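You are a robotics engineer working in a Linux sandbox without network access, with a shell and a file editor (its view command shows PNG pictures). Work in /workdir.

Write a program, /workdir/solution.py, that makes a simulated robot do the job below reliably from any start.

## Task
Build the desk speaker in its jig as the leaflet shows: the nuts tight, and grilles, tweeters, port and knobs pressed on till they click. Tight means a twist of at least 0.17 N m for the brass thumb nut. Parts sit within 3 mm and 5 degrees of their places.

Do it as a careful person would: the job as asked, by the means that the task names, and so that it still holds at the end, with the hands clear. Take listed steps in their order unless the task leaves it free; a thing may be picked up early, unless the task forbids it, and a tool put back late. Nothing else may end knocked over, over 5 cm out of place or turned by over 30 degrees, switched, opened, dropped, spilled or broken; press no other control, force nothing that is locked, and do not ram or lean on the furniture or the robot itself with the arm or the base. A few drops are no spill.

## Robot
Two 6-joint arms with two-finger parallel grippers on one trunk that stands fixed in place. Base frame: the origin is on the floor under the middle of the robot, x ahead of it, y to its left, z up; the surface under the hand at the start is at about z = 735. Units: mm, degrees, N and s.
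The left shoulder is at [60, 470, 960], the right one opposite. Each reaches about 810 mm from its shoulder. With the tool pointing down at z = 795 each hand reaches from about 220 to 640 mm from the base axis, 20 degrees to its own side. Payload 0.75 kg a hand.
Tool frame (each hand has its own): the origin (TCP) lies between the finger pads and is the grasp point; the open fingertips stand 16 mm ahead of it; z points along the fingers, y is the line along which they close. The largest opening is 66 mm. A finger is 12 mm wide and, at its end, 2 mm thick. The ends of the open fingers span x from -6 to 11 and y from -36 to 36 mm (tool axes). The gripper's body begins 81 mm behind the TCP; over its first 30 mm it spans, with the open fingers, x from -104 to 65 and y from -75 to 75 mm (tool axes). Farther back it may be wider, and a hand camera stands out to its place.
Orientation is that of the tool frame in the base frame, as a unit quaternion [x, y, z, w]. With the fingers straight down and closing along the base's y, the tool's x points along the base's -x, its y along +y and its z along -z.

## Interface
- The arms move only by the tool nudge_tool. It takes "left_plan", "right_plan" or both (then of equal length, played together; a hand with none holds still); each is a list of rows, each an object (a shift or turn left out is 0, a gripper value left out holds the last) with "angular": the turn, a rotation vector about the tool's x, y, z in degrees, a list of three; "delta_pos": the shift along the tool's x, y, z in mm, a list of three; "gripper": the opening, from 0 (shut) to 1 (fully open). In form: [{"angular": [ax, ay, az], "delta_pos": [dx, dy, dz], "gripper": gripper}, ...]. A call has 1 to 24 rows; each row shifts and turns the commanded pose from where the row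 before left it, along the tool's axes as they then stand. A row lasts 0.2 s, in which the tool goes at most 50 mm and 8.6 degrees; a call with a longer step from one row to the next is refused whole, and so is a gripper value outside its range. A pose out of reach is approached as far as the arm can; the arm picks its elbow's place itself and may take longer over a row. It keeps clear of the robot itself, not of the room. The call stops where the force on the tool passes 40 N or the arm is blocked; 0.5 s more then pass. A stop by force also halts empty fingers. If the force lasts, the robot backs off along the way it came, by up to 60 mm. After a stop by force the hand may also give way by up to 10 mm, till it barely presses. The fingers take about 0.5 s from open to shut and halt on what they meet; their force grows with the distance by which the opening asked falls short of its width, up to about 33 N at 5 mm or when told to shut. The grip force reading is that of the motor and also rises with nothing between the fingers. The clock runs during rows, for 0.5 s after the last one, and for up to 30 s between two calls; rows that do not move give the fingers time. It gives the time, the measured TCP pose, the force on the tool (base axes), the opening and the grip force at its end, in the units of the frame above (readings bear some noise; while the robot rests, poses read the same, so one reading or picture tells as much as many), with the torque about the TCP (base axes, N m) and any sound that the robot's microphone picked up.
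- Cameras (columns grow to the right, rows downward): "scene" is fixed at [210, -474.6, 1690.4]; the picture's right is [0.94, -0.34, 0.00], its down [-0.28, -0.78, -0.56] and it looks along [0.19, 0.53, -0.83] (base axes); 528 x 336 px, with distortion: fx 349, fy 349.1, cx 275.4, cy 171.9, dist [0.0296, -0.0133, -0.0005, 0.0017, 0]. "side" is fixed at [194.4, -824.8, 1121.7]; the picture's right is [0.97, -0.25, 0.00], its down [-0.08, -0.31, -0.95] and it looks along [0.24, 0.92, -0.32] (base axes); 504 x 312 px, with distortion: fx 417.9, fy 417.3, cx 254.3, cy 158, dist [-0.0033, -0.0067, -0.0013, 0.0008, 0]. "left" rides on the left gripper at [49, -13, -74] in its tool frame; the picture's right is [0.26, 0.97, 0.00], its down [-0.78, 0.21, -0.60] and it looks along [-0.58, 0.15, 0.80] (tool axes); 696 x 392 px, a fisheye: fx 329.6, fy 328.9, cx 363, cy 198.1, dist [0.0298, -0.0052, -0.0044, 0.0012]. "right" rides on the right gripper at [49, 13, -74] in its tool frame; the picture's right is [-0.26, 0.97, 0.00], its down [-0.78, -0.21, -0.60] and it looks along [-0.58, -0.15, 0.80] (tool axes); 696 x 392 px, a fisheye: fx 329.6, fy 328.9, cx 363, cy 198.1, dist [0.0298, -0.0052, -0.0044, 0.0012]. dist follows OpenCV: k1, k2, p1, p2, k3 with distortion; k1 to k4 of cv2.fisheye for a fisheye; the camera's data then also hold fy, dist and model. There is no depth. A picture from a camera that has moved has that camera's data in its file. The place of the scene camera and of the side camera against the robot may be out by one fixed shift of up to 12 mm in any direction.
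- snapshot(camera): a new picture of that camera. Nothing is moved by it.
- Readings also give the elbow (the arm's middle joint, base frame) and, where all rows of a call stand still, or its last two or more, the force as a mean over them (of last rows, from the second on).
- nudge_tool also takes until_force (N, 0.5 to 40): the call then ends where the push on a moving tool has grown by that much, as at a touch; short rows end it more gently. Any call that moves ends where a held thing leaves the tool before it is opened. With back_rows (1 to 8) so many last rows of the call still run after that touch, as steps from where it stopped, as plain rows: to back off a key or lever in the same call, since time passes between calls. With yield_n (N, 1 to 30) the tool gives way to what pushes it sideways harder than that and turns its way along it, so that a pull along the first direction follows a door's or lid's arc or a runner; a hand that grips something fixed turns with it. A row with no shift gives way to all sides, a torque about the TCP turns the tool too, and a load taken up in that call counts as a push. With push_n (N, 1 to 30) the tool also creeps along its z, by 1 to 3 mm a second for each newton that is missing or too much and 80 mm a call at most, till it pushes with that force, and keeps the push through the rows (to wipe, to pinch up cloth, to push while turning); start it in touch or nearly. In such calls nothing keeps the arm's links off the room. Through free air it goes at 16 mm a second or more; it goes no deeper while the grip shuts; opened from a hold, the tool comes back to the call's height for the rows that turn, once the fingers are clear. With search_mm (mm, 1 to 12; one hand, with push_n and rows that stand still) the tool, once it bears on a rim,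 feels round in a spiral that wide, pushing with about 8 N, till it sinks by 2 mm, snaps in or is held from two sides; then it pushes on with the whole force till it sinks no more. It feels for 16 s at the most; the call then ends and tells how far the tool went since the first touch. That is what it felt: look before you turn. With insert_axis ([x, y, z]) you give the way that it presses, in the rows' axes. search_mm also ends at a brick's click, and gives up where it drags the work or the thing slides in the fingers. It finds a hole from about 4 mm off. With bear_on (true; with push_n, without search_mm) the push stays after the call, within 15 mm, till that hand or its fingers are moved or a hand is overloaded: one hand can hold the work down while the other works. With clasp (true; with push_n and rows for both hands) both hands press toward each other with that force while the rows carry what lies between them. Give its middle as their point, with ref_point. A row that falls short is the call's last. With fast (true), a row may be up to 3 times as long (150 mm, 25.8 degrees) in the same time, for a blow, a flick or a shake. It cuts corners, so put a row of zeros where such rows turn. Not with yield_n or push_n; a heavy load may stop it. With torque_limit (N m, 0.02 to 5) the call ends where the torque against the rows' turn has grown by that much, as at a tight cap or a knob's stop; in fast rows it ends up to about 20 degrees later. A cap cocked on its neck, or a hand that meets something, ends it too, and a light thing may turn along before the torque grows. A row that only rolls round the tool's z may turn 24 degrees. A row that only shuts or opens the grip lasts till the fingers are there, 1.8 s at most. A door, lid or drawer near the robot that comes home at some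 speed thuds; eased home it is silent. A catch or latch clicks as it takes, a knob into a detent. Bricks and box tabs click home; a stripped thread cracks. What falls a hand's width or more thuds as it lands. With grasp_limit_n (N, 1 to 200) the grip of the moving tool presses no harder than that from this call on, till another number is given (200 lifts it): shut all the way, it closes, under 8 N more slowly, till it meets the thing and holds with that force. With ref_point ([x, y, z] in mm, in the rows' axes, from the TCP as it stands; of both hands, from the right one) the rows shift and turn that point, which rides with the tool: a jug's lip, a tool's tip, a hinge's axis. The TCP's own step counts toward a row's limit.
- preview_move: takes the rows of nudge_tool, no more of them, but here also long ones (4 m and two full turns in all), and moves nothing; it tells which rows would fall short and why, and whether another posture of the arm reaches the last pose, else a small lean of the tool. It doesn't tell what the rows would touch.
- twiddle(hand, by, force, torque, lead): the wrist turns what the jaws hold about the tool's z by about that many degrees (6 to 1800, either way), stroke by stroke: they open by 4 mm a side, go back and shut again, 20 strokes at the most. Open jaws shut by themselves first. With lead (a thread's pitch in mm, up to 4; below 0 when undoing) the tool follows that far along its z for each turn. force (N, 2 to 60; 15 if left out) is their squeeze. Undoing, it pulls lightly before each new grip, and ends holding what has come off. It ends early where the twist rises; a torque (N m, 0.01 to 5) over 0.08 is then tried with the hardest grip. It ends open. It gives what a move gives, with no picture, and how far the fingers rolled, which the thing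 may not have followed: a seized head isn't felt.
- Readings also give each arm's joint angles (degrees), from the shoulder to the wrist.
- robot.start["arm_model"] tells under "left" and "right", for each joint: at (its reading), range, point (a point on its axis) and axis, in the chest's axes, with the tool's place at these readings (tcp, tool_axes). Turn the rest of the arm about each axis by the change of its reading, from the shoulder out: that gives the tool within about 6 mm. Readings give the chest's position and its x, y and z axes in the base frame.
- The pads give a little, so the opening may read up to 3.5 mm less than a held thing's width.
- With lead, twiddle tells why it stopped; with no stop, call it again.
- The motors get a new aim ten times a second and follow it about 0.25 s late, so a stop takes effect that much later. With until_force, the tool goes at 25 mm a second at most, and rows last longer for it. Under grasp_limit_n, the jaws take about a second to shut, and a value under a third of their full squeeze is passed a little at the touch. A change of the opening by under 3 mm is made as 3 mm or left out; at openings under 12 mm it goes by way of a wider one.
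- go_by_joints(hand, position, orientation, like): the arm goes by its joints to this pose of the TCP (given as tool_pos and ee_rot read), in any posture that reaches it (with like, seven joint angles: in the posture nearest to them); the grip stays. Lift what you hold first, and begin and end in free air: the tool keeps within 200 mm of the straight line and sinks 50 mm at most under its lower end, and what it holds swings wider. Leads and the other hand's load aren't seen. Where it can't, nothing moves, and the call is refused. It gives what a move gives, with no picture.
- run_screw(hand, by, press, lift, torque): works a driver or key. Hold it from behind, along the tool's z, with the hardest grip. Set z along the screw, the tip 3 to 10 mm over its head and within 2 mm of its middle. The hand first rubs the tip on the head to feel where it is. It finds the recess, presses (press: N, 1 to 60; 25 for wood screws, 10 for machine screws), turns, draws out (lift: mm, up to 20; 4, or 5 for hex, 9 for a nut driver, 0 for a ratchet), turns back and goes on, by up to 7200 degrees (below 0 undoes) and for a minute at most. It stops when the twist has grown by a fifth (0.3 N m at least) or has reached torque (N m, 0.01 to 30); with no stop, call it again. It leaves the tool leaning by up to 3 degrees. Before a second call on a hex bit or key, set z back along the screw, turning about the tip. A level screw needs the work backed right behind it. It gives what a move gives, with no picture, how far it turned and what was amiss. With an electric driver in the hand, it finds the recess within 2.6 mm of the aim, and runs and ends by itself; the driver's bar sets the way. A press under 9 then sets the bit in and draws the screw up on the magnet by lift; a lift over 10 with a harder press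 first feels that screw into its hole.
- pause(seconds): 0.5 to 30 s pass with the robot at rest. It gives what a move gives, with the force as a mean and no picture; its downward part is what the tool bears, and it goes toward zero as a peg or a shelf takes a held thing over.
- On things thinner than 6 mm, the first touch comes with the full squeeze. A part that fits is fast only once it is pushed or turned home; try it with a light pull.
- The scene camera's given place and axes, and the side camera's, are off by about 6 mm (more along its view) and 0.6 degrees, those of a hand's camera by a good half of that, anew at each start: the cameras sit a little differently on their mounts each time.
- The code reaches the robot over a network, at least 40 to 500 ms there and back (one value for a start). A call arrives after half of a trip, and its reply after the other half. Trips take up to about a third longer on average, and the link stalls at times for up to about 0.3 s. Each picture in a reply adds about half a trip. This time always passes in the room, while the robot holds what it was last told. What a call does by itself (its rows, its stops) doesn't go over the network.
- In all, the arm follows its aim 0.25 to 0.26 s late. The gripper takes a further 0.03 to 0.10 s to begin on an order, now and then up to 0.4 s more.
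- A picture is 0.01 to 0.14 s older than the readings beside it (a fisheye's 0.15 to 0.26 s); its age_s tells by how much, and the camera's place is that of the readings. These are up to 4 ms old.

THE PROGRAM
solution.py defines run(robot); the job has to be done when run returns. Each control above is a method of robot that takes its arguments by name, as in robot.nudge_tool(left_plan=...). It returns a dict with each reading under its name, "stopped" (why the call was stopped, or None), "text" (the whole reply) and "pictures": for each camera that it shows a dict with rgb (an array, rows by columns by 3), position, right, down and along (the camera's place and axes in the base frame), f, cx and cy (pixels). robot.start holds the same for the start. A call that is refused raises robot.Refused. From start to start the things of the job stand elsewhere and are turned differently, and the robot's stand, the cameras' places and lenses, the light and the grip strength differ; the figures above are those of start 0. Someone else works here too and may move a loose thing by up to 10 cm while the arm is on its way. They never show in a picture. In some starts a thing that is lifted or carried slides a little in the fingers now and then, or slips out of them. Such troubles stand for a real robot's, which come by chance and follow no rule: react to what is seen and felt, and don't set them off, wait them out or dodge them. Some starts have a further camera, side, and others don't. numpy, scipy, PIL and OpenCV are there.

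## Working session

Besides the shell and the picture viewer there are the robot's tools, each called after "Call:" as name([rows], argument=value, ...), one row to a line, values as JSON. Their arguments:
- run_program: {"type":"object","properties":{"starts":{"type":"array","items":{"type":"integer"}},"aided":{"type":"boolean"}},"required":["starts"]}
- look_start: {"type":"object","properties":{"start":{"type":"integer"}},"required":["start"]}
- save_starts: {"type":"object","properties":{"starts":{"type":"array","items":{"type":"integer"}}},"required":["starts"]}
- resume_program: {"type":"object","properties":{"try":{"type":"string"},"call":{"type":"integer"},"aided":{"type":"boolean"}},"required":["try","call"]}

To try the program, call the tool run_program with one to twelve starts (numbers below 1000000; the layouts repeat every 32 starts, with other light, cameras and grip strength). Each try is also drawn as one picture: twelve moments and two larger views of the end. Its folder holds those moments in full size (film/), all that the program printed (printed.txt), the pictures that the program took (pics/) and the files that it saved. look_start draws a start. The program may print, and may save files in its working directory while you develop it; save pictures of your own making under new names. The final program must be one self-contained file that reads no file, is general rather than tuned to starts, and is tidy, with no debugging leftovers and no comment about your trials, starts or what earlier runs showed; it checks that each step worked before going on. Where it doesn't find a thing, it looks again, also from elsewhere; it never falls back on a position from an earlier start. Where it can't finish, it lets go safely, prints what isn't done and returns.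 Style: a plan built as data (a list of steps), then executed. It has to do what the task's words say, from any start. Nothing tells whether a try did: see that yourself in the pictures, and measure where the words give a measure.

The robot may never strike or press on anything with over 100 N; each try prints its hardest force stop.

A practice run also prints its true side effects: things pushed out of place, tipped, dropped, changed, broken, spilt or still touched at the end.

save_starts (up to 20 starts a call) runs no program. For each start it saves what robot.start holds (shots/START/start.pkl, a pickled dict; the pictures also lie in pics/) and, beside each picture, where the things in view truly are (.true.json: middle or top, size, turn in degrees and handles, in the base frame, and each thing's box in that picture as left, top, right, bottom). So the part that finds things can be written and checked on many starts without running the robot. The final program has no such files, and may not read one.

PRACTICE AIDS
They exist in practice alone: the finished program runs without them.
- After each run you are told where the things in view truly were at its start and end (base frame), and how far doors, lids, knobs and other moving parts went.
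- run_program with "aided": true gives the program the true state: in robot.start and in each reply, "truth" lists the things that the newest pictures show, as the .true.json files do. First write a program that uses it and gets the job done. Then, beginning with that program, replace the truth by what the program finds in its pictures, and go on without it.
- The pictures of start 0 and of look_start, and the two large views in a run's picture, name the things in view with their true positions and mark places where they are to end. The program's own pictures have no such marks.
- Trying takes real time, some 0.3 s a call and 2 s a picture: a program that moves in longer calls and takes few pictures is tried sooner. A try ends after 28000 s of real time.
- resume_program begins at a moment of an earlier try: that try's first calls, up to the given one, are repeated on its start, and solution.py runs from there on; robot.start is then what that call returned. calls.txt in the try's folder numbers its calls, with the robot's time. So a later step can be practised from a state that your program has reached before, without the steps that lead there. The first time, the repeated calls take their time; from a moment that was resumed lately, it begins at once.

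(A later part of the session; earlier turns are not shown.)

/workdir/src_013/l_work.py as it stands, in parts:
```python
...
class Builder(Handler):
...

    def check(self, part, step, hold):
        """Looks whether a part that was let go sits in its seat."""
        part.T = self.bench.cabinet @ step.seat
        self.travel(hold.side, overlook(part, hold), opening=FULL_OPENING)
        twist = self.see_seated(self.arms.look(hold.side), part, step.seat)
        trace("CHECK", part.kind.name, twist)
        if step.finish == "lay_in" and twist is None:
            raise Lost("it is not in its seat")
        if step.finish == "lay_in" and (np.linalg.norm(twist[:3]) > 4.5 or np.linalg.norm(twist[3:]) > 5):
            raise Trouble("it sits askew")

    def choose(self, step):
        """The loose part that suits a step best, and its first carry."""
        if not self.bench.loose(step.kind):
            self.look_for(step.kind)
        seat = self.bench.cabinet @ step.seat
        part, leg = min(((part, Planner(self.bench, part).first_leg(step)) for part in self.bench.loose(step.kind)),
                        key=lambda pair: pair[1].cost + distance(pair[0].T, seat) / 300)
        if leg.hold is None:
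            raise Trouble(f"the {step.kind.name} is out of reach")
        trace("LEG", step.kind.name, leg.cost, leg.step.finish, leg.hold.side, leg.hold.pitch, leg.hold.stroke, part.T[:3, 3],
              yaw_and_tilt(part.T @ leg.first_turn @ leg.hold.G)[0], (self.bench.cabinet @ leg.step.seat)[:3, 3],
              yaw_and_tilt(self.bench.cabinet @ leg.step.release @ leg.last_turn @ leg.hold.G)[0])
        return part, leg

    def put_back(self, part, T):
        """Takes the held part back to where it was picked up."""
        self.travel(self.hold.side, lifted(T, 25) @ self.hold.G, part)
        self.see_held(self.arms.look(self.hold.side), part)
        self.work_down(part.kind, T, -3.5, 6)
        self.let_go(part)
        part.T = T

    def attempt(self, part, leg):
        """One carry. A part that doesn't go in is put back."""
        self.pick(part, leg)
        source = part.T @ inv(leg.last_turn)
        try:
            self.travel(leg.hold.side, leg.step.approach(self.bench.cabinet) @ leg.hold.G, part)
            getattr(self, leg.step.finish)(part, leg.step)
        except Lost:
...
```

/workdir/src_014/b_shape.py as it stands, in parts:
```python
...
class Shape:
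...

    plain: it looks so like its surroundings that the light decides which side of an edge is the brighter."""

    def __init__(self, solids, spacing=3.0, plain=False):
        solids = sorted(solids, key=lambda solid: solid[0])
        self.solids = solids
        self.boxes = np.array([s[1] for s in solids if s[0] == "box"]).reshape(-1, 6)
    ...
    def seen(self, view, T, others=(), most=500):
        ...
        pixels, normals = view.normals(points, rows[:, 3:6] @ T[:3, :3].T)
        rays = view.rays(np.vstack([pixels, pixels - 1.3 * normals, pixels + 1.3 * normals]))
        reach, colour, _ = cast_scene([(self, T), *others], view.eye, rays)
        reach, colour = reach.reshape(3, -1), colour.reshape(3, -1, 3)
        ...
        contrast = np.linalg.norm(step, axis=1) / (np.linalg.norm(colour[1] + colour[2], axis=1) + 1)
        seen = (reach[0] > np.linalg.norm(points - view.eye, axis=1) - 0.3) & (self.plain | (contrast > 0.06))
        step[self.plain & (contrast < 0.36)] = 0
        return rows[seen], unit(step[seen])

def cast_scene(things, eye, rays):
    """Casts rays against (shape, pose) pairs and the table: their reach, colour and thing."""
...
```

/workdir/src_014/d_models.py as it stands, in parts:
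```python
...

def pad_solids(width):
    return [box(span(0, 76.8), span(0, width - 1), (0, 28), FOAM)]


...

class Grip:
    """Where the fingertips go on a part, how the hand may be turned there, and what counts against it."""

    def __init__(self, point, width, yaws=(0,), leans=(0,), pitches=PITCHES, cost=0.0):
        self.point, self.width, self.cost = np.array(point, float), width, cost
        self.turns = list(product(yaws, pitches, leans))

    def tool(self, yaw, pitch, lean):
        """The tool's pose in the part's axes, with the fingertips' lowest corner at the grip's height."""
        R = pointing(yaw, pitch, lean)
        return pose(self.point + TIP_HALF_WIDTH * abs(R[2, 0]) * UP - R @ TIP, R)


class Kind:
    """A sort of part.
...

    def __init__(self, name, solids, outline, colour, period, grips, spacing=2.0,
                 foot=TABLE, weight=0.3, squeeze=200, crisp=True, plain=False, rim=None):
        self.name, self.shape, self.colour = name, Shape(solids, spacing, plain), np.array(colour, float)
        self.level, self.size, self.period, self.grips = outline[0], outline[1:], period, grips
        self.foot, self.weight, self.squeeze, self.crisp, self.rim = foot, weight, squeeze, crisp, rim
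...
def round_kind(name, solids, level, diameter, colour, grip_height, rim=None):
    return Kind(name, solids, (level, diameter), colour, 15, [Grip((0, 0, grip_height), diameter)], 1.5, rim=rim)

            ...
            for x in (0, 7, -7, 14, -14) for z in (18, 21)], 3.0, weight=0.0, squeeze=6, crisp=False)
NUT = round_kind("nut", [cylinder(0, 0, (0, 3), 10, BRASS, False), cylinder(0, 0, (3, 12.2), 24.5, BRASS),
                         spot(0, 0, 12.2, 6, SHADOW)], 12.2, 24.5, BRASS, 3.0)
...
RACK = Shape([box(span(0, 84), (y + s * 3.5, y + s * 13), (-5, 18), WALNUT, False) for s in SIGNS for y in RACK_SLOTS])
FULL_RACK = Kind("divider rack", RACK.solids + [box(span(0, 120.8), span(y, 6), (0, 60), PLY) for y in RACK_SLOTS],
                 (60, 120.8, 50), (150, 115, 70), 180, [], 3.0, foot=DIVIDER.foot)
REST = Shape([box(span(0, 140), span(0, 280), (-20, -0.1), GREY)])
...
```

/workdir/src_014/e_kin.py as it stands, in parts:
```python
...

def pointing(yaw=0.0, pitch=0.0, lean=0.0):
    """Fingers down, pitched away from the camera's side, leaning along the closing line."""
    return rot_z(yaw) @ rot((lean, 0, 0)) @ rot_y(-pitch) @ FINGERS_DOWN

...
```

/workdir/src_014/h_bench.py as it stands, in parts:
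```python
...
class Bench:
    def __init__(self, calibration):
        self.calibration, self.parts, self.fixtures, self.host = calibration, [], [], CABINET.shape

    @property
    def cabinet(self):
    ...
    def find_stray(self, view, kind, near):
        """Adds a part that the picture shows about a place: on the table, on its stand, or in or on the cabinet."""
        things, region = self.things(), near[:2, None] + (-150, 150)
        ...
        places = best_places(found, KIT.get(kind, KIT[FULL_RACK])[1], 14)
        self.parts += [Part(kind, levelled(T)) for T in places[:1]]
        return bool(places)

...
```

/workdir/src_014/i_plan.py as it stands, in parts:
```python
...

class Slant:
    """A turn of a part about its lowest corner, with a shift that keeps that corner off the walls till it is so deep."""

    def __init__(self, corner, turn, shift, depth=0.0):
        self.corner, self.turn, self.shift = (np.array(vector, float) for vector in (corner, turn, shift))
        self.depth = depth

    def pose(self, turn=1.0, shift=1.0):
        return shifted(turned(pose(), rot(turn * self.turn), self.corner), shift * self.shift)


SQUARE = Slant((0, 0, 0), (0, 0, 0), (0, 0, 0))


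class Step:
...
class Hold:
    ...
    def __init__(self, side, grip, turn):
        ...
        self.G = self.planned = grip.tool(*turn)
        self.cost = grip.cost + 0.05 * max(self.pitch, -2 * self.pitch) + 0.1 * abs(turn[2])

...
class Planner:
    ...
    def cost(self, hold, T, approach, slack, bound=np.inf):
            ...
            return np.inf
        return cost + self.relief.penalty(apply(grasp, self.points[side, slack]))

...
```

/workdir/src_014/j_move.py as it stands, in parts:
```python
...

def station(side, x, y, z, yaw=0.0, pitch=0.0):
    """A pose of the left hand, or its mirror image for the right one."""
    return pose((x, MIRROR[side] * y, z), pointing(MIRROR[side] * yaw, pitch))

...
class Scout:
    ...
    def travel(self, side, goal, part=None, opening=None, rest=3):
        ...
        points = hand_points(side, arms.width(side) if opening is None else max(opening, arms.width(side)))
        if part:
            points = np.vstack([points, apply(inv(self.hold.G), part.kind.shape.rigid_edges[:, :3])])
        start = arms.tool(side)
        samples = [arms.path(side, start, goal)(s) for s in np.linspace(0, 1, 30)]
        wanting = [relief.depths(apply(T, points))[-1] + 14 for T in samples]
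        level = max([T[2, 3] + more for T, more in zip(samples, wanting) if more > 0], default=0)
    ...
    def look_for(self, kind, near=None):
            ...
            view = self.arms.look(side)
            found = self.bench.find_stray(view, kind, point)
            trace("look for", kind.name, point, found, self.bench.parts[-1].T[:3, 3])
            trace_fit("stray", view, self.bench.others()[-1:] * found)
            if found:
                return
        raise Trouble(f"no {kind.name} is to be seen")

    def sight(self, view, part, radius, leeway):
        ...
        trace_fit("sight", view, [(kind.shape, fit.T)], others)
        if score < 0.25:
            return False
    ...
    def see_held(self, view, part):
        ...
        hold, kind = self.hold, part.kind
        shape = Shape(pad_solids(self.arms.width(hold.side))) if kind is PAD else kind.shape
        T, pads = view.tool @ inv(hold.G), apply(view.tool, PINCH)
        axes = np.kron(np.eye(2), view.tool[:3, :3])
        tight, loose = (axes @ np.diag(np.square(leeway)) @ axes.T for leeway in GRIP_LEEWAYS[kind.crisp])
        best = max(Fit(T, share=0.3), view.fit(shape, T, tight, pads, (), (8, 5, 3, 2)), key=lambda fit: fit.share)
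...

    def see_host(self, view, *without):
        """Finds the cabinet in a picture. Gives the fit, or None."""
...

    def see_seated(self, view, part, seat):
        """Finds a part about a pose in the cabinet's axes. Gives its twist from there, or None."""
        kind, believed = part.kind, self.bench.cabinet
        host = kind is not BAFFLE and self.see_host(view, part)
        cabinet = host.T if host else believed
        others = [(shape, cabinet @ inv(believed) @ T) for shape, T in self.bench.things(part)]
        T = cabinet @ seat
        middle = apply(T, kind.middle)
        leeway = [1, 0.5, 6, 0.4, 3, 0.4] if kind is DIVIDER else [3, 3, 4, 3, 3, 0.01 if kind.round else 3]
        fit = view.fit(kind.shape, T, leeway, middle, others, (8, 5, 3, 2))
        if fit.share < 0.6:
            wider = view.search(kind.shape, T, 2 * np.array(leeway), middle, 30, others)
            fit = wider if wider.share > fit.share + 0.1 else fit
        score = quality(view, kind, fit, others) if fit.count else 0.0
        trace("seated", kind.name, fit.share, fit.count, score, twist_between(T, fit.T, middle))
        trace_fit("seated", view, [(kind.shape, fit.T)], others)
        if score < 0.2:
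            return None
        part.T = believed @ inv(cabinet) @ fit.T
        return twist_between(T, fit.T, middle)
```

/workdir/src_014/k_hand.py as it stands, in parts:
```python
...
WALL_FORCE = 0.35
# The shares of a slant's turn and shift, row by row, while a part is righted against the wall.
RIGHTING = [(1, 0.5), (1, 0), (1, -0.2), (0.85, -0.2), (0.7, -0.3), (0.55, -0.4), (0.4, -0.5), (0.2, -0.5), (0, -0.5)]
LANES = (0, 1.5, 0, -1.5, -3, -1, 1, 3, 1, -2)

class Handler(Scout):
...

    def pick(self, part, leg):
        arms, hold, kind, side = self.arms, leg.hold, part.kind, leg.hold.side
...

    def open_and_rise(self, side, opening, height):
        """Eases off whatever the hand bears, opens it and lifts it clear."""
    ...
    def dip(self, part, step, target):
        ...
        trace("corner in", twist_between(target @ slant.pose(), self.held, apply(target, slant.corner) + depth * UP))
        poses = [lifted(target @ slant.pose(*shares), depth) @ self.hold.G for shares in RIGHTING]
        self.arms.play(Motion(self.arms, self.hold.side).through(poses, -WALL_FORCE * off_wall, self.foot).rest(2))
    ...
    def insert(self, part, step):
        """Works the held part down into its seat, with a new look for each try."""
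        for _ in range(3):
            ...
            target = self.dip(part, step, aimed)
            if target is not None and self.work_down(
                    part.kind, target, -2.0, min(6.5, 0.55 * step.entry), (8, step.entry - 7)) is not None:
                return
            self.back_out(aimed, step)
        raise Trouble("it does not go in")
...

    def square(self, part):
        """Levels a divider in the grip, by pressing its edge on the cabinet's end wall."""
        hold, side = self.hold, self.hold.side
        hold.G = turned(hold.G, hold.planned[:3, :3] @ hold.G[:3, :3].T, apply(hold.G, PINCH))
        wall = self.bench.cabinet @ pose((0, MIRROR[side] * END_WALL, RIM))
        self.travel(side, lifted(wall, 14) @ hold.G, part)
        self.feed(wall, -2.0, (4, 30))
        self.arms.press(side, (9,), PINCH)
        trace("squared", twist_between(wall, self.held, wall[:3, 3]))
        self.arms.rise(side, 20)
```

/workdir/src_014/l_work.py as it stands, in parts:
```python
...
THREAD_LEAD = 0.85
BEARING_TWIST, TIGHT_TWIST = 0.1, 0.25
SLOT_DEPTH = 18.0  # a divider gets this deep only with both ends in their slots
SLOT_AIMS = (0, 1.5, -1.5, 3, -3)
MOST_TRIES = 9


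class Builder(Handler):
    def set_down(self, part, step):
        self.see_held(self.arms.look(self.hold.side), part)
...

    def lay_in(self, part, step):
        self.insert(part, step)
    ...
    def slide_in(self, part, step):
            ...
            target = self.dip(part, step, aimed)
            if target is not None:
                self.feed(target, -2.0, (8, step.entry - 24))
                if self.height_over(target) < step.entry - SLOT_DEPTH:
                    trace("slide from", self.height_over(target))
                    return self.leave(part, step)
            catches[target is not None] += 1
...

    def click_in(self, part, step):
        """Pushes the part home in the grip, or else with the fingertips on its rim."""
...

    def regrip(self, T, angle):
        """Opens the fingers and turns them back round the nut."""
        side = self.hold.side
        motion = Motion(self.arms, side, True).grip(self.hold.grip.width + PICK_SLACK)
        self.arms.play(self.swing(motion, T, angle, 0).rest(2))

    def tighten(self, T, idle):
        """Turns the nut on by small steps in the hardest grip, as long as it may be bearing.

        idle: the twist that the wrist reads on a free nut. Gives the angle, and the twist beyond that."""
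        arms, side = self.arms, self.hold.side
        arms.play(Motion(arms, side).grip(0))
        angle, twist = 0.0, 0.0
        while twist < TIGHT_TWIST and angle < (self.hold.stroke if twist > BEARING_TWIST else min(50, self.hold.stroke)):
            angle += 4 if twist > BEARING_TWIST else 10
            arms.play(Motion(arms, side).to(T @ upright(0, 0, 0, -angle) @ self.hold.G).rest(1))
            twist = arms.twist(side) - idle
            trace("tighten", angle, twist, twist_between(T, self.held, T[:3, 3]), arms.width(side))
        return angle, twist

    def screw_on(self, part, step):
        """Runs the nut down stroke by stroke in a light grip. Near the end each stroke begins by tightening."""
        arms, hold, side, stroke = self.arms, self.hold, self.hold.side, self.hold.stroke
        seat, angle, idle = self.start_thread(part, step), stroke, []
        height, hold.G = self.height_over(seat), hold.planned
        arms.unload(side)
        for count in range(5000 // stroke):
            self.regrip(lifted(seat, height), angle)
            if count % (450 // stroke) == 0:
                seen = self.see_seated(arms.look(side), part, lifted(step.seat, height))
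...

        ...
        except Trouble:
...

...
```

```bash
cd /workdir/tmp; cat > e15.py <<'E'
exec(open('/workdir/tmp/ed.py').read())
# ---- shapes
sub('b_shape','''    plain: it looks so like its surroundings that the light decides which side of an edge is the brighter."""

''','''    plain: it looks so like its surroundings that the light decides which side of an edge is the brighter."""

    ROUNDING = 0.0

''')
sub('b_shape','''        rays = view.rays(np.vstack([pixels, pixels - 1.3 * normals, pixels + 1.3 * normals]))
''','''        probes = (1.3 + 1.6 * self.ROUNDING) * normals
        rays = view.rays(np.vstack([pixels, pixels - probes, pixels + probes]))
''')
sub('b_shape','''        seen = (reach[0] > np.linalg.norm(points - view.eye, axis=1) - 0.3) & (self.plain | (contrast > 0.06))
''','''        in_front = reach[0] > np.linalg.norm(points - view.eye, axis=1) - 0.3 - self.ROUNDING
        seen = in_front & (self.plain | (contrast > 0.06))
''')
sub('b_shape','''def cast_scene(things''','''class Cushion(Shape):
    """A box with rounded edges."""

    ROUNDING = 2.5

    def __init__(self, length, width, height, colour):
        super().__init__([box(span(0, length), span(0, width), (0, height), colour)])
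        inner = np.array([self.low + self.ROUNDING, self.high - self.ROUNDING])
        self.core = Shape([box(*inner.T, colour)], 2.0).rigid_edges

    def edges(self, eye):
        """The outline lies where the sight grazes the rounding, a crease half way round it."""
        points, tangents = self.core[:, :3], self.core[:, 3:6]
        corner = np.sign(points - (self.low + self.high) / 2) * (1 - np.abs(tangents))
        faces_in_sight = ((eye - points) * corner > self.ROUNDING).sum(1)
        outward = unit(np.cross(eye - points, tangents))
        outward *= np.sign((outward * corner).sum(1))[:, None]
        outward[faces_in_sight == 2] = unit(corner[faces_in_sight == 2])
        return np.c_[points + self.ROUNDING * outward, self.core[:, 3:]][faces_in_sight > 0]


def cast_scene(things''')
# ---- models
sub('d_models','''def pad_solids(width):
    return [box(span(0, 76.8), span(0, width - 1), (0, 28), FOAM)]
''','''def pad_shape(width):
    return Cushion(78, width, 28, FOAM)
''')
block('d_models','class Grip:','class Kind:','''class Grip:
    """Where the fingertips go on a part, how the hand may be turned there, and what counts against it."""

    def __init__(self, point, width, yaws=(0,), pitches=PITCHES, cost=0.0):
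        self.point, self.width, self.cost = np.array(point, float), width, cost
        self.turns = list(product(yaws, pitches))

    def tool(self, yaw, pitch):
        """The tool's pose in the part's axes, with the fingertips' lowest corner at the grip's height."""
        R = pointing(yaw, pitch)
        return pose(self.point + TIP_HALF_WIDTH * abs(R[2, 0]) * UP - R @ TIP, R)


''')
sub('d_models','''    def __init__(self, name, solids, outline, colour, period, grips, spacing=2.0,
                 foot=TABLE, weight=0.3, squeeze=200, crisp=True, plain=False, rim=None):
        self.name, self.shape, self.colour = name, Shape(solids, spacing, plain), np.array(colour, float)
''','''    def __init__(self, name, shape, outline, colour, period, grips,
                 foot=TABLE, weight=0.3, squeeze=200, crisp=True, rim=None):
        self.name, self.shape, self.colour = name, shape, np.array(colour, float)
''')
block('d_models','    return Kind(name, solids, (level','NUT = round_kind','''    return Kind(name, Shape(solids, 1.5), (level, diameter), colour, 15, [Grip((0, 0, grip_height), diameter)], rim=rim)


CABINET = Kind("cabinet", Shape(cabinet_solids()), (RIM, 140, 280), (150, 110, 70), 180, [])
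CLOSED_CABINET = Shape(closed_cabinet_solids())
# One finger goes into the port's hole, and the more it slants, the farther forward.
BAFFLE = Kind("baffle", Shape(baffle_solids()), (9, 140, 280), PLY, 360,
              [Grip((-53.8, s * pitch / 6, pitch / 20 - 1), 32.5, (s * 90,), (pitch,))
               for s in SIGNS for pitch in (0, 8, 16, 24, 28, 32, 36)], foot=TABLE + 20, weight=2.0)
AMPLIFIER = Kind("amplifier", Shape(amplifier_solids(), 2.0), (1.6, 44.4, 56.8), (70, 125, 85), 360,
                 [Grip((8, 0, 12), 47.4, (0, 180)), Grip((4, 0, 17), 47.4, (0, 180), cost=0.8),
                  Grip((8, 0, 62), 38, (0, 180), cost=3.5)])
BATTERY = Kind("battery", Shape([box(span(0, 34.7), span(0, 63.2), (1, 18.3), BLUE),
                                 box(span(0, 16.4), span(0, 50.8), (18.3, 18.6), WHITE)], 2.0),
               (17, 37, 66), (100, 150, 210), 180,
               [Grip((0, y, z), 37, (90,), cost=0.03 * abs(y) + 0.2 * (z - 9))
                for y in (0, 10, -10, 20, -20, 26, -26) for z in (9, 12)], weight=0.9)
# Held off its middle, a divider's near end shows to the camera.
DIVIDER = Kind("divider", Shape([box(span(0, 119.6), span(0, 5.6), (0, 60), PLY)], 2.0, plain=True),
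               (60, 120.8, 6), PLY, 180,
               [Grip((-30, 0, z), 6, pitches=OUTWARD_PITCHES, cost=0.1 * (z - 35)) for z in (35, 43)],
               foot=TABLE + 5, crisp=False)
PAD = Kind("pad", pad_shape(45.5), (28, 78, 46), FOAM, 180,
           [Grip((x, 0, z), 44, cost=0.02 * abs(x) + 0.4 * (z - 18)) for x in (0, 7, -7, 14, -14) for z in (18, 21)],
           weight=0.0, squeeze=6, crisp=False)
''')
sub('d_models','''FULL_RACK = Kind("divider rack", RACK.solids + [box(span(0, 120.8), span(y, 6), (0, 60), PLY) for y in RACK_SLOTS],
                 (60, 120.8, 50), (150, 115, 70), 180, [], 3.0, foot=DIVIDER.foot)''',
'''FULL_RACK = Kind("divider rack", Shape(RACK.solids + [box(span(0, 120.8), span(y, 6), (0, 60), PLY) for y in RACK_SLOTS]),
                 (60, 120.8, 50), (150, 115, 70), 180, [], foot=DIVIDER.foot)''')
sub('e_kin','''def pointing(yaw=0.0, pitch=0.0, lean=0.0):
    """Fingers down, pitched away from the camera's side, leaning along the closing line."""
    return rot_z(yaw) @ rot((lean, 0, 0)) @ rot_y(-pitch) @ FINGERS_DOWN''','''def pointing(yaw=0.0, pitch=0.0):
    """Fingers down, pitched away from the camera's side."""
    return rot_z(yaw) @ rot_y(-pitch) @ FINGERS_DOWN''')
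# ---- bench
sub('h_bench','''        self.calibration, self.parts, self.fixtures, self.host = calibration, [], [], CABINET.shape
''','''        self.calibration, self.parts, self.fixtures, self.host = calibration, [], [], CABINET.shape
        self.awkward = []  # the tool's poses at which the step in hand has failed
''')
sub('h_bench','''        """Adds a part that the picture shows about a place: on the table, on its stand, or in or on the cabinet."""''',
'''        """Gives the part that the picture shows about a place: on the table, on its stand, or in or on the cabinet."""''')
sub('h_bench','''        self.parts += [Part(kind, levelled(T)) for T in places[:1]]
        return bool(places)''','''        if not places:
            return None
        self.parts.append(Part(kind, levelled(places[0])))
        return self.parts[-1]''')
# ---- planner
block('i_plan','class Slant:','SQUARE =','''class Slant:
    """A turn of a part about its lowest corner, with a shift that keeps that corner off the walls till it is so deep.

    righting: row by row, the shares of the turn and of the shift, and a swing to the side in degrees."""

    def __init__(self, corner, turn, shift, depth=0.0, righting=()):
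        self.corner, self.turn, self.shift = (np.array(vector, float) for vector in (corner, turn, shift))
        self.depth, self.righting = depth, righting

    def pose(self, turn=1.0, shift=1.0, swing=0.0):
        return shifted(turned(pose(), rot_z(swing) @ rot(turn * self.turn), self.corner), shift * self.shift)


''')
sub('i_plan',''' + 0.1 * abs(turn[2])''','')
sub('i_plan','''        return cost + self.relief.penalty(apply(grasp, self.points[side, slack]))''',
'''        for failed in self.bench.awkward:
            twist = twist_between(failed, grasp, failed[:3, 3])
            cost += 4 * np.exp(-np.sum(np.square(twist / (60, 60, 60, 20, 20, 20))))
        return cost + self.relief.penalty(apply(grasp, self.points[side, slack]))''')
# ---- scout
sub('j_move','''

def station(''','''SWING_LEEWAY = [0.6, 0.4, 0.6, 0.4, 8.0, 0.4]
# How a part may sit otherwise in its seat, as twists in the base's axes.
SEAT_LEEWAYS = {DIVIDER: [1, 0.5, 6, 0.4, 3, 0.4], PAD: [3, 3, 0.7, 0.3, 0.3, 3]}


def covariance(T, leeway):
    """A leeway that is given in a pose's axes, as a covariance in the base's."""
    axes = np.kron(np.eye(2), T[:3, :3])
    return axes @ np.diag(np.square(leeway)) @ axes.T


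def station(''')
sub('j_move','''        if part:
            points = np.vstack([points, apply(inv(self.hold.G), part.kind.shape.rigid_edges[:, :3])])
''','''        droop = np.zeros(len(points))
        if part:
            load = apply(inv(self.hold.G), part.kind.shape.rigid_edges[:, :3])
            points, droop = np.vstack([points, load]), np.r_[droop, 4 + 0.12 * np.linalg.norm(load - PINCH, axis=1)]
''')
sub('j_move','''relief.depths(apply(T, points))[-1] + 14''','''relief.depths(apply(T, points) - droop[:, None] * UP)[-1] + 14''')
sub('j_move','''            found = self.bench.find_stray(view, kind, point)
            trace("look for", kind.name, point, found, self.bench.parts[-1].T[:3, 3])
            trace_fit("stray", view, self.bench.others()[-1:] * found)
            if found:
                return
''','''            part = self.bench.find_stray(view, kind, point)
            trace("look for", kind.name, point, bool(part), part and part.T[:3, 3])
            trace_fit("stray", view, self.bench.others()[-1:] * bool(part))
            if part:
                return part
''')
sub('j_move','if score < 0.25:','if score < 0.38:')
sub('j_move','''Shape(pad_solids(self.arms.width(hold.side)))''','''pad_shape(self.arms.width(hold.side) + 0.75)''')
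sub('j_move','''        tight, loose = (axes @ np.diag(np.square(leeway)) @ axes.T for leeway in GRIP_LEEWAYS[kind.crisp])''',
'''        tight, loose = (covariance(view.tool, leeway) for leeway in GRIP_LEEWAYS[kind.crisp])''')
sub('j_move','''    def see_host(self''','''    def see_swing(self, view, part, cabinet):
        """Finds how far a part that is part way into the cabinet has swung about the fingers' pads."""
        shape, others = part.kind.shape, [(self.bench.host, cabinet)]
        T, pads = view.tool @ inv(self.hold.G), apply(view.tool, PINCH)
        leeway = covariance(view.tool, SWING_LEEWAY)
        best = max((view.fit(shape, turned(T, rot(angle * view.tool[:3, 1]), pads), leeway, pads, others, (8, 5, 3, 2), T)
                    for angle in range(-12, 13, 3)), key=lambda fit: fit.share)
        trace("swing", best.share, best.count, twist_between(T, best.T, pads))
        trace_fit("swing", view, [(shape, best.T)], others)
        self.hold.G, part.T = inv(best.T) @ view.tool, best.T

    def see_host(self''')
block('j_move','    def see_seated(self',None,'''    def see_seated(self, view, part, seat):
        """Finds a part about a pose in the cabinet's axes. Gives that pose and the part's as they show, or None."""
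        kind, believed = part.kind, self.bench.cabinet
        host = kind is not BAFFLE and self.see_host(view, part)
        cabinet = host.T if host else believed
        others = [(shape, cabinet @ inv(believed) @ T) for shape, T in self.bench.things(part)]
        T = cabinet @ seat
        middle, loose = apply(T, kind.middle), np.array([3, 3, 4, 3, 3, 0.01 if kind.round else 3])
        leeway = SEAT_LEEWAYS.get(kind, loose)
        fit = view.fit(kind.shape, T, leeway, middle, others, (8, 5, 3, 2))
        if kind is DIVIDER:
            wedged = [view.fit(kind.shape, twisted(T, np.array([0, 0, height, 0, tilt, 0]), middle), leeway,
                               middle + height * UP, others, (12, 8, 5, 3, 2))
                      for height in range(6, 55, 6) for tilt in (0, -5, 5)]
            fit = max((fit, *wedged), key=lambda fit: fit.share * fit.count * ((fit.T - T)[2, 3] > -4))
        elif fit.share < 0.6:
            wider = view.search(kind.shape, T, 2 * loose, middle, 30, others)
            fit = wider if wider.share > fit.share + 0.1 else fit
        score = quality(view, kind, fit, others) if fit.count else 0.0
        trace("seated", kind.name, fit.share, fit.count, score, twist_between(T, fit.T, middle))
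        trace_fit("seated", view, [(kind.shape, fit.T)], others)
        if score < 0.2:
            return None
        part.T = believed @ inv(cabinet) @ fit.T
        return T, fit.T

''')
# ---- hand
sub('k_hand','''# The shares of a slant's turn and shift, row by row, while a part is righted against the wall.
RIGHTING = [(1, 0.5), (1, 0), (1, -0.2), (0.85, -0.2), (0.7, -0.3), (0.55, -0.4), (0.4, -0.5), (0.2, -0.5), (0, -0.5)]
''','''LONGEST_DESCENT = 24.0  # of the open fingers, before it is checked that nothing is in their way
PRESSED_IN = 1.8  # by this much the readings take a hand to be too low after it has pressed
''')
block('k_hand','    def pick(self','    def open_and_rise','''    def settle(self, T):
        """Brings the held part over a pose more closely than one move does."""
        aim = T
        for _ in range(4):
            self.carry(aim, CREEP)
            miss = (T - self.held)[:3, 3] * (1, 1, 0)
            trace("settle", twist_between(T, self.held, T[:3, 3]))
            if np.linalg.norm(miss) < 0.6:
                return
            aim = shifted(aim, 0.4 * miss)

    def grasp(self, part, hold, goal):
        """Brings the open fingers down to a pose and shuts them on the part. Tells whether they hold it."""
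        arms, kind, side, width = self.arms, part.kind, hold.side, hold.grip.width
        clear = (arms.tool(side) - goal)[2, 3]
        for height in np.linspace(clear, 0, int(clear / LONGEST_DESCENT) + 2)[1:]:
            arms.go(side, lifted(goal, height), 2 * CREEP, rest=2)
            miss = (inv(lifted(goal, height)) @ arms.tool(side))[:3, 3]
            trace("down", miss)
            if miss[2] < (-6 if height else -4):
                arms.rise(side, clear - height + 7)
                return False
        arms.play(Motion(arms, side).grip(0), grasp_limit_n=kind.squeeze)
        trace("shut", arms.width(side), arms.reply[side + "_grip_force"], (inv(goal) @ arms.tool(side))[:3, 3])
        if not 0.6 * width < arms.width(side) < width + 3:
            self.open_and_rise(side, max(width, arms.width(side)) + RELEASE_SLACK, clear + 7)
            return False
        self.hold, hold.G = hold, hold.G @ pose(miss * (1, 0, 1))
        arms.load[side], arms.gripped[side] = (kind.weight, apply(inv(hold.G), kind.middle)), arms.width(side)
        return True

    def pick(self, part, leg):
        arms, hold, kind, side = self.arms, leg.hold, part.kind, leg.hold.side
        part.T = part.T @ leg.first_turn
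        self.travel(side, overlook(part, hold), opening=FULL_OPENING)
        if not self.sight(arms.look(side), part, 30, 6.0):
            raise Lost("it is not where it was")
        above = lifted(part.T @ hold.G, kind.height - hold.grip.point[2] + 8)
        arms.go(side, above, GENTLE, opening=hold.grip.width + PICK_SLACK, rest=3)
        if kind.round and not self.sight(arms.look(side), part, 10, 2.0):
            raise Lost("it is not where it was")
        if not self.grasp(part, hold, part.T @ hold.G):
            self.bench.awkward.append(part.T @ hold.G)
            raise Lost("the fingers did not get hold of it")
        hold.G, hold.planned = leg.last_turn @ hold.G, leg.last_turn @ hold.planned
        arms.rise(side, 25)

''')
sub('k_hand','for shares in RIGHTING]','for shares in slant.righting]')
sub('k_hand','''        """Works the held part down into its seat, with a new look for each try."""''','''        """Works the held part down into its seat, with a new look for each try. Gives the seat's pose."""''')
sub('k_hand','''            if target is not None and self.work_down(
                    part.kind, target, -2.0, min(6.5, 0.55 * step.entry), (8, step.entry - 7)) is not None:
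                return
''','''            if target is not None:
                target = self.work_down(part.kind, target, -2.0, min(6.5, 0.55 * step.entry), (8, step.entry - 7))
            if target is not None:
                return target
''')
block('k_hand','    def square(self',None,'''    def square(self, part):
        """Levels a divider in the grip, and feels how far it stands out, by pressing its edge on the cabinet's end wall."""
        hold, side = self.hold, self.hold.side
        hold.G = turned(hold.G, hold.planned[:3, :3] @ hold.G[:3, :3].T, apply(hold.G, PINCH))
        wall = self.bench.cabinet @ pose((0, MIRROR[side] * END_WALL, RIM))
        self.travel(side, lifted(wall, 18) @ hold.G, part)
        self.feed(wall, -16.0, (6, 30))
        self.arms.press(side, (9,), PINCH)
        trace("squared", twist_between(wall, self.held, wall[:3, 3]))
        hold.G = lifted(hold.G, self.height_over(wall) + PRESSED_IN)
        self.arms.rise(side, 20)
''')
# ---- work
sub('l_work','''BEARING_TWIST, TIGHT_TWIST = 0.1, 0.25
SLOT_DEPTH = 18.0  # a divider gets this deep only with both ends in their slots
SLOT_AIMS = (0, 1.5, -1.5, 3, -3)
''','''BEARING_TWIST, LEAST_TWIST, TIGHT_TWIST = 0.1, 0.23, 0.31
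SLOT_AIMS = (0, 2, -2, 4, -4)
FAR_END_LOW = pose(R=rot_y(1))  # pushed near its other end, a divider can't jam that way round
PAD_TOP, PAD_SLACKS = 22.5, (1.6, 1.7, 1.9, 2.2, 2.5)
''')
block('l_work','    def lay_in(self','    def click_in','''    def check(self, part, step, hold):
        """Looks at a part that has been let go. Gives its seat's pose and its own as they show."""
        part.T, hold.G = self.bench.cabinet @ step.seat, hold.planned
        self.travel(hold.side, overlook(part, hold), opening=FULL_OPENING)
        seen = self.see_seated(self.arms.look(hold.side), part, step.seat)
        if seen is None:
            raise Lost("it is not in its seat")
        return seen

    def leave(self, part, step):
        """Lets the part go, and makes sure that it sits in its seat."""
        hold = self.hold
        self.let_go(part)
        if not sits(part.kind, *self.check(part, step, hold), step.slack):
            raise Trouble("it sits askew")

    def lay_in(self, part, step):
        self.insert(part, step)
        self.leave(part, step)

    def bed_down(self, part, step):
        """Lays a pad in. Nothing guides it, so it is shifted by its top till it lies true."""
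        hold, lean = self.hold, step.release[:3, :3]
        self.settle(self.insert(part, step))
        self.let_go(part)
        for slack in PAD_SLACKS:
            seat, T = self.check(part, step, hold)
            if sits(PAD, seat, T, slack, 3.5):
                return
            hold.G = lifted(hold.planned, PAD_TOP - hold.grip.point[2])
            goal = turned(T @ hold.G, lean, apply(T @ hold.G, TIP))
            self.arms.go(hold.side, lifted(goal, 14), GENTLE, opening=hold.grip.width + RELEASE_SLACK + 0.5, rest=2)
            if self.grasp(part, hold, goal):
                self.arms.rise(hold.side, 4.5, CREEP)
                self.settle(seat @ pose((0, 0, 4.5), lean))
                self.let_go(part)
        raise Trouble("it sits askew")

    def enter_slots(self, part, step, aimed):
        """Gets a divider's ends into their slots, the near one first. Gives how many are in, and the seat's pose."""
        target = self.dip(part, step, aimed)
        if target is None:
            return 0, aimed
        if not self.feed(target, step.entry - 17):
            return 1, target
        self.see_swing(self.arms.look(self.hold.side), part, target @ inv(step.seat))
        far_end = apply(inv(target) @ self.held, -step.slant.corner)
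        trace("far end", far_end)
        return 1 + (far_end[2] < step.entry - 9), target

    def slide_in(self, part, step):
        """Slides a divider down its slots. It is levelled anew after a slide or a catch, and aimed otherwise."""
        hold, catches = self.hold, [0, 0]
        for _ in range(MOST_TRIES):
            known, aimed = hold.G, self.line_up(part, step)
            slide = twist_between(known, hold.G, apply(known, PINCH))
            if abs(slide[2]) < 3.5 and abs(slide[4]) < 2.5:
                near, far = (SLOT_AIMS[count % len(SLOT_AIMS)] for count in catches)
                aim = turned(pose((0, near, 0)), rot_z(np.degrees(far / part.kind.size[0])), step.slant.corner)
                ends, target = self.enter_slots(part, step, aimed @ aim)
                if ends == 2:
                    self.work_down(part.kind, target @ FAR_END_LOW, -2.0, 8, (8, step.entry - 22))
                    trace("slide from", self.height_over(target))
                    return self.leave(part, step)
                catches[ends] += 1
                trace("catches", catches)
                self.back_out(aimed, step)
            self.square(part)
            self.travel(hold.side, step.approach(self.bench.cabinet) @ hold.G, part)
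        raise Trouble("it does not go in")

''')
sub('l_work','''class Builder(Handler):
''','''def sits(kind, seat, T, slack, most_turn=5.0):
    """Whether a part at T counts as in its seat, as far as one picture can tell."""
    twist = twist_between(seat, T, apply(seat, kind.middle))
    aside, turn, tilt = (np.linalg.norm(twist[axes]) for axes in ([0, 1], [3, 4, 5], [3, 4]))
    return aside < slack and abs(twist[2]) < 3.7 and turn < most_turn and np.radians(tilt) * kind.radius < 5


class Builder(Handler):
''')
block('l_work','    def regrip(self','    def choose(self','''    def regrip(self, T, angle):
        """Opens the fingers and turns them back round the nut, by way of the free air after a stop."""
        arms, side, opening = self.arms, self.hold.side, self.hold.grip.width + PICK_SLACK
        if not arms.anchored[side]:
            arms.play(Motion(arms, side).grip(opening))
            arms.rise(side, 20)
            arms.anchor(side)
            self.carry(lifted(T, 20), TRAVEL)
            self.carry(T, 2 * CREEP, rest=3)
        else:
            arms.play(self.swing(Motion(arms, side, True).grip(opening), T, angle, 0).rest(2))

    def tighten(self, T, idle):
        """Turns the nut on by small steps in the hardest grip, as long as it may be bearing.

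        idle: the twist that the wrist reads on a free nut. Gives the angle, and the most twist beyond that."""
        arms, side, stroke = self.arms, self.hold.side, self.hold.stroke
        arms.play(Motion(arms, side).grip(0))
        angle, most = 0.0, 0.0
        while arms.anchored[side] and most < TIGHT_TWIST and angle < (stroke if most > BEARING_TWIST else min(50, stroke)):
            angle += 4 if most > BEARING_TWIST else 10
            if arms.play(Motion(arms, side).to(T @ upright(0, 0, 0, -angle) @ self.hold.G).rest(1)):
                most = max(most, arms.twist(side) - idle)
            trace("tighten", angle, arms.twist(side) - idle, twist_between(T, self.held, T[:3, 3]), arms.width(side))
        return angle, most

    def screw_on(self, part, step):
        """Runs the nut down stroke by stroke in a light grip. Near the end each stroke begins by tightening.

        Where the fingers slip before the full twist, the least one will do once three strokes have reached it."""
        arms, hold, side, stroke = self.arms, self.hold, self.hold.side, self.hold.stroke
        seat, angle, idle, twists = self.start_thread(part, step), stroke, [], []
        height, hold.G = self.height_over(seat), hold.planned
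        arms.unload(side)
        for count in range(5000 // stroke):
            self.regrip(lifted(seat, height), angle)
            if count % (450 // stroke) == 0:
                seen = self.see_seated(arms.look(side), part, lifted(step.seat, height))
                height = np.clip(height + (0.7 * (seen[1] - seen[0])[2, 3] if seen else 0), 0, step.entry)
            T, angle, twist = lifted(seat, height), 0, 0
            if len(idle) > 2 and (height < 2 or count * stroke > 2600):
                angle, twist = self.tighten(T, np.median(idle))
            twists.append(twist)
            if twist >= TIGHT_TWIST or np.sum(np.array(twists) >= LEAST_TWIST) >= 3:
                return self.let_go(part)
            if angle < stroke and arms.anchored[side]:
                motion = Motion(arms, side, True).grip(hold.grip.width - RUNNING_PINCH)
                if arms.play(self.swing(motion, T, angle, stroke).rest(2)):
                    idle.append(arms.twist(side))
                angle = stroke
                trace("stroke", height, arms.twist(side), twist_between(seat, self.held, seat[:3, 3]), arms.width(side))
            height = max(0, height - THREAD_LEAD * stroke / 360)
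        self.let_go(part)
        raise Trouble("it does not get tight")

''')
sub('l_work','''    def choose(self, step):
        """The loose part that suits a step best, and its first carry."""
        if not self.bench.loose(step.kind):
            self.look_for(step.kind)
''','''    def choose(self, step, parts):
        """The part that suits a step best, and its first carry."""
''')
sub('l_work','for part in self.bench.loose(step.kind)),','for part in parts),')
sub('l_work','''            if self.hold:
                self.put_back(part, source)''','''            if self.hold:
                self.bench.awkward.append(self.bench.cabinet @ leg.step.release @ leg.hold.planned)
                self.put_back(part, source)''')
block('l_work','    def fit(self, step)','    def withdraw','''    def fit(self, step):
        """Does one step of the plan, trying again with the same part where something goes wrong."""
        parts, self.bench.awkward = self.bench.loose(step.kind) or [self.look_for(step.kind)], []
        for _ in range(MOST_TRIES):
            part, leg = self.choose(step, parts)
            parts = [part]
            try:
                self.attempt(part, leg)
                if leg.step is step:
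                    return self.bench.mark_fitted(part, step.seat)
            except Lost as trouble:
                trace("LOST", step.kind.name, trouble)
                near, self.hold = (self.held if self.hold else part.T)[:3, 3], None
                self.bench.parts.remove(part)
                parts = [self.look_for(step.kind, near)]
            except Trouble as trouble:
                trace("TROUBLE", step.kind.name, trouble)
        raise Trouble(f"the {step.kind.name} could not be fitted")

''')
block('m_run','DROPPED =','PLAN = [','''# A pad is let fall the last bit, from a hand that leans away from the divider.
PAD_RELEASES = {s: Slant((0, 0, 0), (-4 * s, 0, 0), (0, 0, 12)) for s in SIGNS}
TO_THE_WALL = [(1, 0.5), (1, 0), (1, -0.2), (0.85, -0.2), (0.7, -0.3)]
BATTERY_CORNER = Slant((18.5, 33, 0), (-4, 0, 0), (-2, -3, 0), 5,
                       TO_THE_WALL + [(0.55, -0.4), (0.4, -0.5), (0.2, -0.5), (0, -0.5)])
# A divider's far end swings to and fro as it comes down, to find its slot.
DIVIDER_CORNER = Slant((-60.4, 0, 0), (0, -8, 0), (2.5, 0, 0), 11,
                       TO_THE_WALL + [(0.6 - 0.6 * row / 16, -0.6, 2 * np.sin(row * np.pi / 4)) for row in range(17)])

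''')
sub('m_run','''    Step(PAD, (0, -84.5, FLOOR), 49.0, "lay_in", release=DROPPED, slack=2.3, stop=(0, 84.5, FLOOR)),
    Step(PAD, (0, 84.5, FLOOR), 49.0, "lay_in", release=DROPPED, slack=2.3),
''','''    *[Step(PAD, (0, s * 84.5, FLOOR), 49.0, "bed_down", release=PAD_RELEASES[s]) for s in (-1, 1)],
''')
sub('m_run','hover=(42, 0, 9)','hover=(36, 0, 9)')
block('m_run','def run(robot)',None,'''def run(robot):
    builder, left = Builder(robot), list(PLAN)
    try:
        builder.survey()
        while left:
            builder.fit(left[0])
            left.pop(0)
    except Trouble as trouble:
        print(f"Stopped: {trouble}. Not fitted: {', '.join(step.kind.name for step in left)}.")
    builder.withdraw()
''')
block('l_work','    def withdraw',None,'''    def withdraw(self):
        """Takes both hands clear. What one still holds is first lowered till it rests."""
        if self.hold:
            with suppress(Trouble):
                self.feed(upright(*self.held[:2, 3], TABLE, yaw_of(self.held)), -3.5)
            with suppress(Trouble):
                self.open_and_rise(self.hold.side, self.hold.grip.width + RELEASE_SLACK, 40)
        for side in SIDES:
            with suppress(Trouble):
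                self.travel(side, parking(side), rest=0)
''')
E
python e15.py && cat dev.py | head -60; cat mock.py | head -120
```

```text
import sys,glob,pickle,json,time
for f in sorted(glob.glob('/workdir/src/[a-z]_*.py')): exec(compile(open(f).read(),f,'exec'))
np.set_printoptions(suppress=True,precision=2,linewidth=200)
def loadpic(f):
    p=json.load(open(f.replace('.png','.json')))
    p={k:(np.array(v) if isinstance(v,list) else v) for k,v in p.items()}
    p['rgb']=cv2.imread(f)[...,::-1].copy(); return p
def campose(p): return pose(p['position'],Rotation.from_matrix(np.array([p['right'],p['down'],p['along']]).T).as_matrix())
def overlay(view,things,s=2,box=None,others=(),gamma=.8,rgb=None):
    im=view.image if rgb is None else rgb
    im=(255*(np.clip(im,0,255)/255.)**gamma*np.where(view.free,1,.8)[...,None]).astype(np.uint8)[...,::-1]
    x0,y0,x1,y1=box or (0,0,*view.size)
    z=cv2.warpAffine(im,np.array([[s,0,-x0*s],[0,s,-y0*s]],float),(int((x1-x0)*s),int((y1-y0)*s)),flags=cv2.INTER_CUBIC)
    for i,(sh,T) in enumerate(things):
        rows,st=sh.seen(view,T,[t for j,t in enumerate(things) if j!=i]+list(others),most=5000)
        if not len(rows): continue
        px,n=view.normals(apply(T,rows[:,:3]),rows[:,3:6]@T[:3,:3].T); off,m=view.edge_offsets(px,n,st,2)
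        for p,o,k in zip(px,off,m): cv2.circle(z,tuple(np.rint((p-[x0,y0])*s*16).astype(int)),14,(0,255,0) if abs(o)<1 and k>.02 else (255,0,255),-1,cv2.LINE_AA,4)
    return z
def tile(ims,cols,out='/workdir/tmp/a.png'):
    ims=list(ims)
    while len(ims)%cols: ims.append(np.zeros_like(ims[0]))
    cv2.imwrite(out,np.vstack([np.hstack(ims[i:i+cols]) for i in range(0,len(ims),cols)]))
def trace(*a): print(*[np.round(x,2) if isinstance(x,(float,np.ndarray)) else x for x in a])
NAMES={'amplifier':'control amplifier','battery':'battery pack','divider':'ply divider','pad':'damping pad','baffle':'front baffle','nut':'brass thumb nut','driver':'full range driver','grille':'driver grille','tweeter':'small tweeter'}
def trace_fit(*a): pass
import sys,os,pickle,numpy as np
os.makedirs('/tmp/mock',exist_ok=True); os.chdir('/tmp/mock'); sys.path.insert(0,'/workdir/tmp')
exec(open('/workdir/solution.py').read())
from truths import things
KINDS={'control amplifier':(AMPLIFIER,90),'battery pack':(BATTERY,90),'ply divider':(DIVIDER,0),'damping pad':(PAD,90),'front baffle':(BAFFLE,90),'brass thumb nut':(NUT,0),'full range driver':(DRIVER,0),'driver grille':(GRILLE,0),'small tweeter':(TWEETER,0)}
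def layout(s):
    W=[[KINDS[t['name']][0],upright(*t['centre'][:2],t['foot_top_z'][0],t['yaw']+KINDS[t['name']][1])] for t in things(s)]
    B=[T for k,T in W if k is BAFFLE][0]; C=upright(B[0,3]+70,B[1,3]-328,CABINET_FOOT); rng=np.random.default_rng(s)
    for k,n in ((NUT,4),(DRIVER,2),(GRILLE,2),(TWEETER,2),(PORT,1),(KNOB,2)):
        while sum(w[0] is k for w in W)<n:
            T=upright(*(C[:2,3]+rng.uniform((-190,-480),(130,-190))),TABLE)
            if all(distance(T,U)>k.radius+j.radius+15 for j,U in W): W.append([k,T])
    return W,C
class Mock:
    class Refused(Exception): pass
    def __init__(s,n):
        s.start=st=pickle.load(open(f'/workdir/shots/{n}/start.pkl','rb')); s.W,s.C=layout(n); s.t=0; s.held={}
        rd=lambda h:pose(st[h+'_tool_pos'],Rotation.from_quat(st[h+'_ee_rot']).as_matrix())
        s.cmd={h:rd(h) for h in SIDES}; s.q={h:joints_of(h,rd(h)) for h in SIDES}; s.w=dict.fromkeys(SIDES,66.)
        s.given={h:inv(rd(h))@picture_pose(st['pictures'][h]) for h in SIDES}; s.mount={h:find_mount([st['pictures'][h]],s.given[h]) for h in SIDES}
        s.err={h:np.random.default_rng(n+len(h)).normal(0,1,6)*[1,.4,.6,2,1.5,2] for h in SIDES}; s.rack=[T for k,T in s.W if k is DIVIDER]; s.rack=s.rack[0]*.5+s.rack[1]*.5
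    def true(s,h): return chain(h,s.q[h]+s.err[h])[2]
    def step(s,h):
        c=joints_of(h,s.cmd[h]); old=s.q[h].copy()
        if h in s.held: k=s.held[h][0][0]; c=c-lead_for(h,s.q[h],k.weight*UP,apply(s.held[h][1],k.middle))
        a,b=(c-joint_lag(h,s.q[h],k*np.ones(6)*1.1) for k in (1,-1)); s.q[h]=np.clip(s.q[h],a,b)
        if h in s.held:
            k=s.held[h][0][0]; U=inv(s.C)@s.true(h)@s.held[h][1]; U0=inv(s.C)@chain(h,old+s.err[h])[2]@s.held[h][1]
            if abs(U[0,3])<70 and abs(U[1,3])<140:
                low={NUT:FACE+7,GRILLE:FACE+1,PORT:FACE-33,TWEETER:FACE-8,KNOB:FACE+3}.get(k,-99)
                if U[2,3]<low and U[2,3]<U0[2,3]: s.q[h]=old; s.snap|=np.random.rand()<.05
                if k is NUT and U[2,3]>FACE+9 and U[2,3]>U0[2,3] and s.t-s.__dict__.get("fast_t",-99)<6: s.q[h]=old
        if stretch(h,s.cmd[h])>604.5 or abs(c[5])>175 or c[4]<17 or abs(c[3])>140: trace('MOCK reach',stretch(h,s.cmd[h]),c)
        if h in s.held: w,G=s.held[h]; w[1]=s.true(h)@G
    def tq(s): return float(np.random.choice([0.02,0.02,0.02,0.1,0.3]))
    def reply(s,text=''):
        s.t+=.7; r=dict(stopped=None,text=text,time=s.t)
        for h in SIDES:
            T=chain(h,s.q[h])[2]; r.update({h+'_tool_pos':T[:3,3].round(1),h+'_ee_rot':Rotation.from_matrix(T[:3,:3]).as_quat().round(3),h+'_width':s.w[h],h+'_force':[0,0,0],h+'_torque':[0,0,s.tq()],h+'_grip_force':0,h+'_joint angles':np.insert(s.q[h]*JOINT_SIGNS[h],2,0).round(1)})
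        return r
    def grip(s,h,g):
        if h in s.held and g>s.w[h]:
            w=s.held.pop(h)[0]; U=inv(s.C)@w[1]; w[1]=upright(*w[1][:2,3],w[0].foot,yaw_of(w[1]))
            for st in PLAN:
                if st.kind is w[0] and distance(st.seat,U)<6: w[1][2,3]=CABINET_FOOT+st.seat[2,3]
        if g==0 and h not in s.held:
            tip=apply(s.true(h),TIP); d,w,gr=min(((np.linalg.norm(apply(w[1],gr.point)-tip),w,gr) for w in s.W for gr in w[0].grips),key=lambda a:a[0])
            if d<8: s.held[h]=w,inv(s.true(h))@w[1]; s.w[h]=gr.width-1
        if h not in s.held: s.w[h]=g
    def nudge_tool(s,**kw):
        s.snap=False
        if kw.get('fast'): s.fast_t=s.t
        for h in SIDES:
            rows=kw.get(h+'_plan',[]); assert len(rows)<=24
            for r in rows:
                d,a=r.get('delta_pos',[0,0,0]),r.get('angular',[0,0,0]); k=3 if kw.get('fast') else 1; assert np.linalg.norm(d)<=50*k and np.linalg.norm(a)<=8.6*k
                s.cmd[h]=s.cmd[h]@pose(d,rot(a)); s.step(h); s.t+=.2
                if 'gripper' in r: s.grip(h,66*r['gripper'])
        s.snap|=any(apply(s.true(h),TIP)[2]<CABINET_FOOT+FACE-8 and h not in s.held and abs(s.true(h)[1,3]-s.C[1,3])<140 and abs(s.true(h)[0,3]-s.C[0,3])<80 for h in SIDES)
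        return s.reply('snap' if s.snap else '')
    def go_by_joints(s,hand,position,orientation,like): s.cmd[hand]=pose(position,Rotation.from_quat(orientation).as_matrix()); s.step(hand); return s.reply()
    def pause(s,seconds): return s.reply()
    def twiddle(s,hand,**k): s.held.pop(hand,0); s.w[hand]=33; return s.reply('twist')
    def snapshot(s,camera):
        h=camera; p=dict(s.start['pictures'][h]); T=chain(h,s.q[h])[2]@s.given[h]; p.update(position=T[:3,3],right=T[:3,0],down=T[:3,1],along=T[:3,2])
        v=View(p,s.true(h)@s.mount[h]); px=np.dstack(np.meshgrid(np.arange(696.),np.arange(392.))).reshape(-1,2)
        col=cast_scene([(CABINET.shape,s.C),(RACK,s.rack)]+[(k.shape,U) for k,U in s.W],v.eye,v.rays(px))[1].reshape(392,696,3)
        for c in finger_pieces(s.w[h]): v.hide(apply(s.true(h),c),1)
        p['rgb']=(col*np.where(v.free,1,.1)[...,None]).astype(np.uint8); return dict(stopped=None,text='',pictures={h:p})
if __name__=='__main__':
    m=Mock(int(sys.argv[1]))
    if sys.argv[2:]: PLAN=[PLAN[int(i)] for i in sys.argv[2].split(',')]
    MOST_TRIES=4; run(m)
    for k,T in m.W:
        U=inv(m.C)@T
        if abs(U[0,3])<70 and abs(U[1,3])<140: print(k.name,U[:3,3],'%.1f %.1f'%(yaw_of(U),tilt_of(U)))
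```

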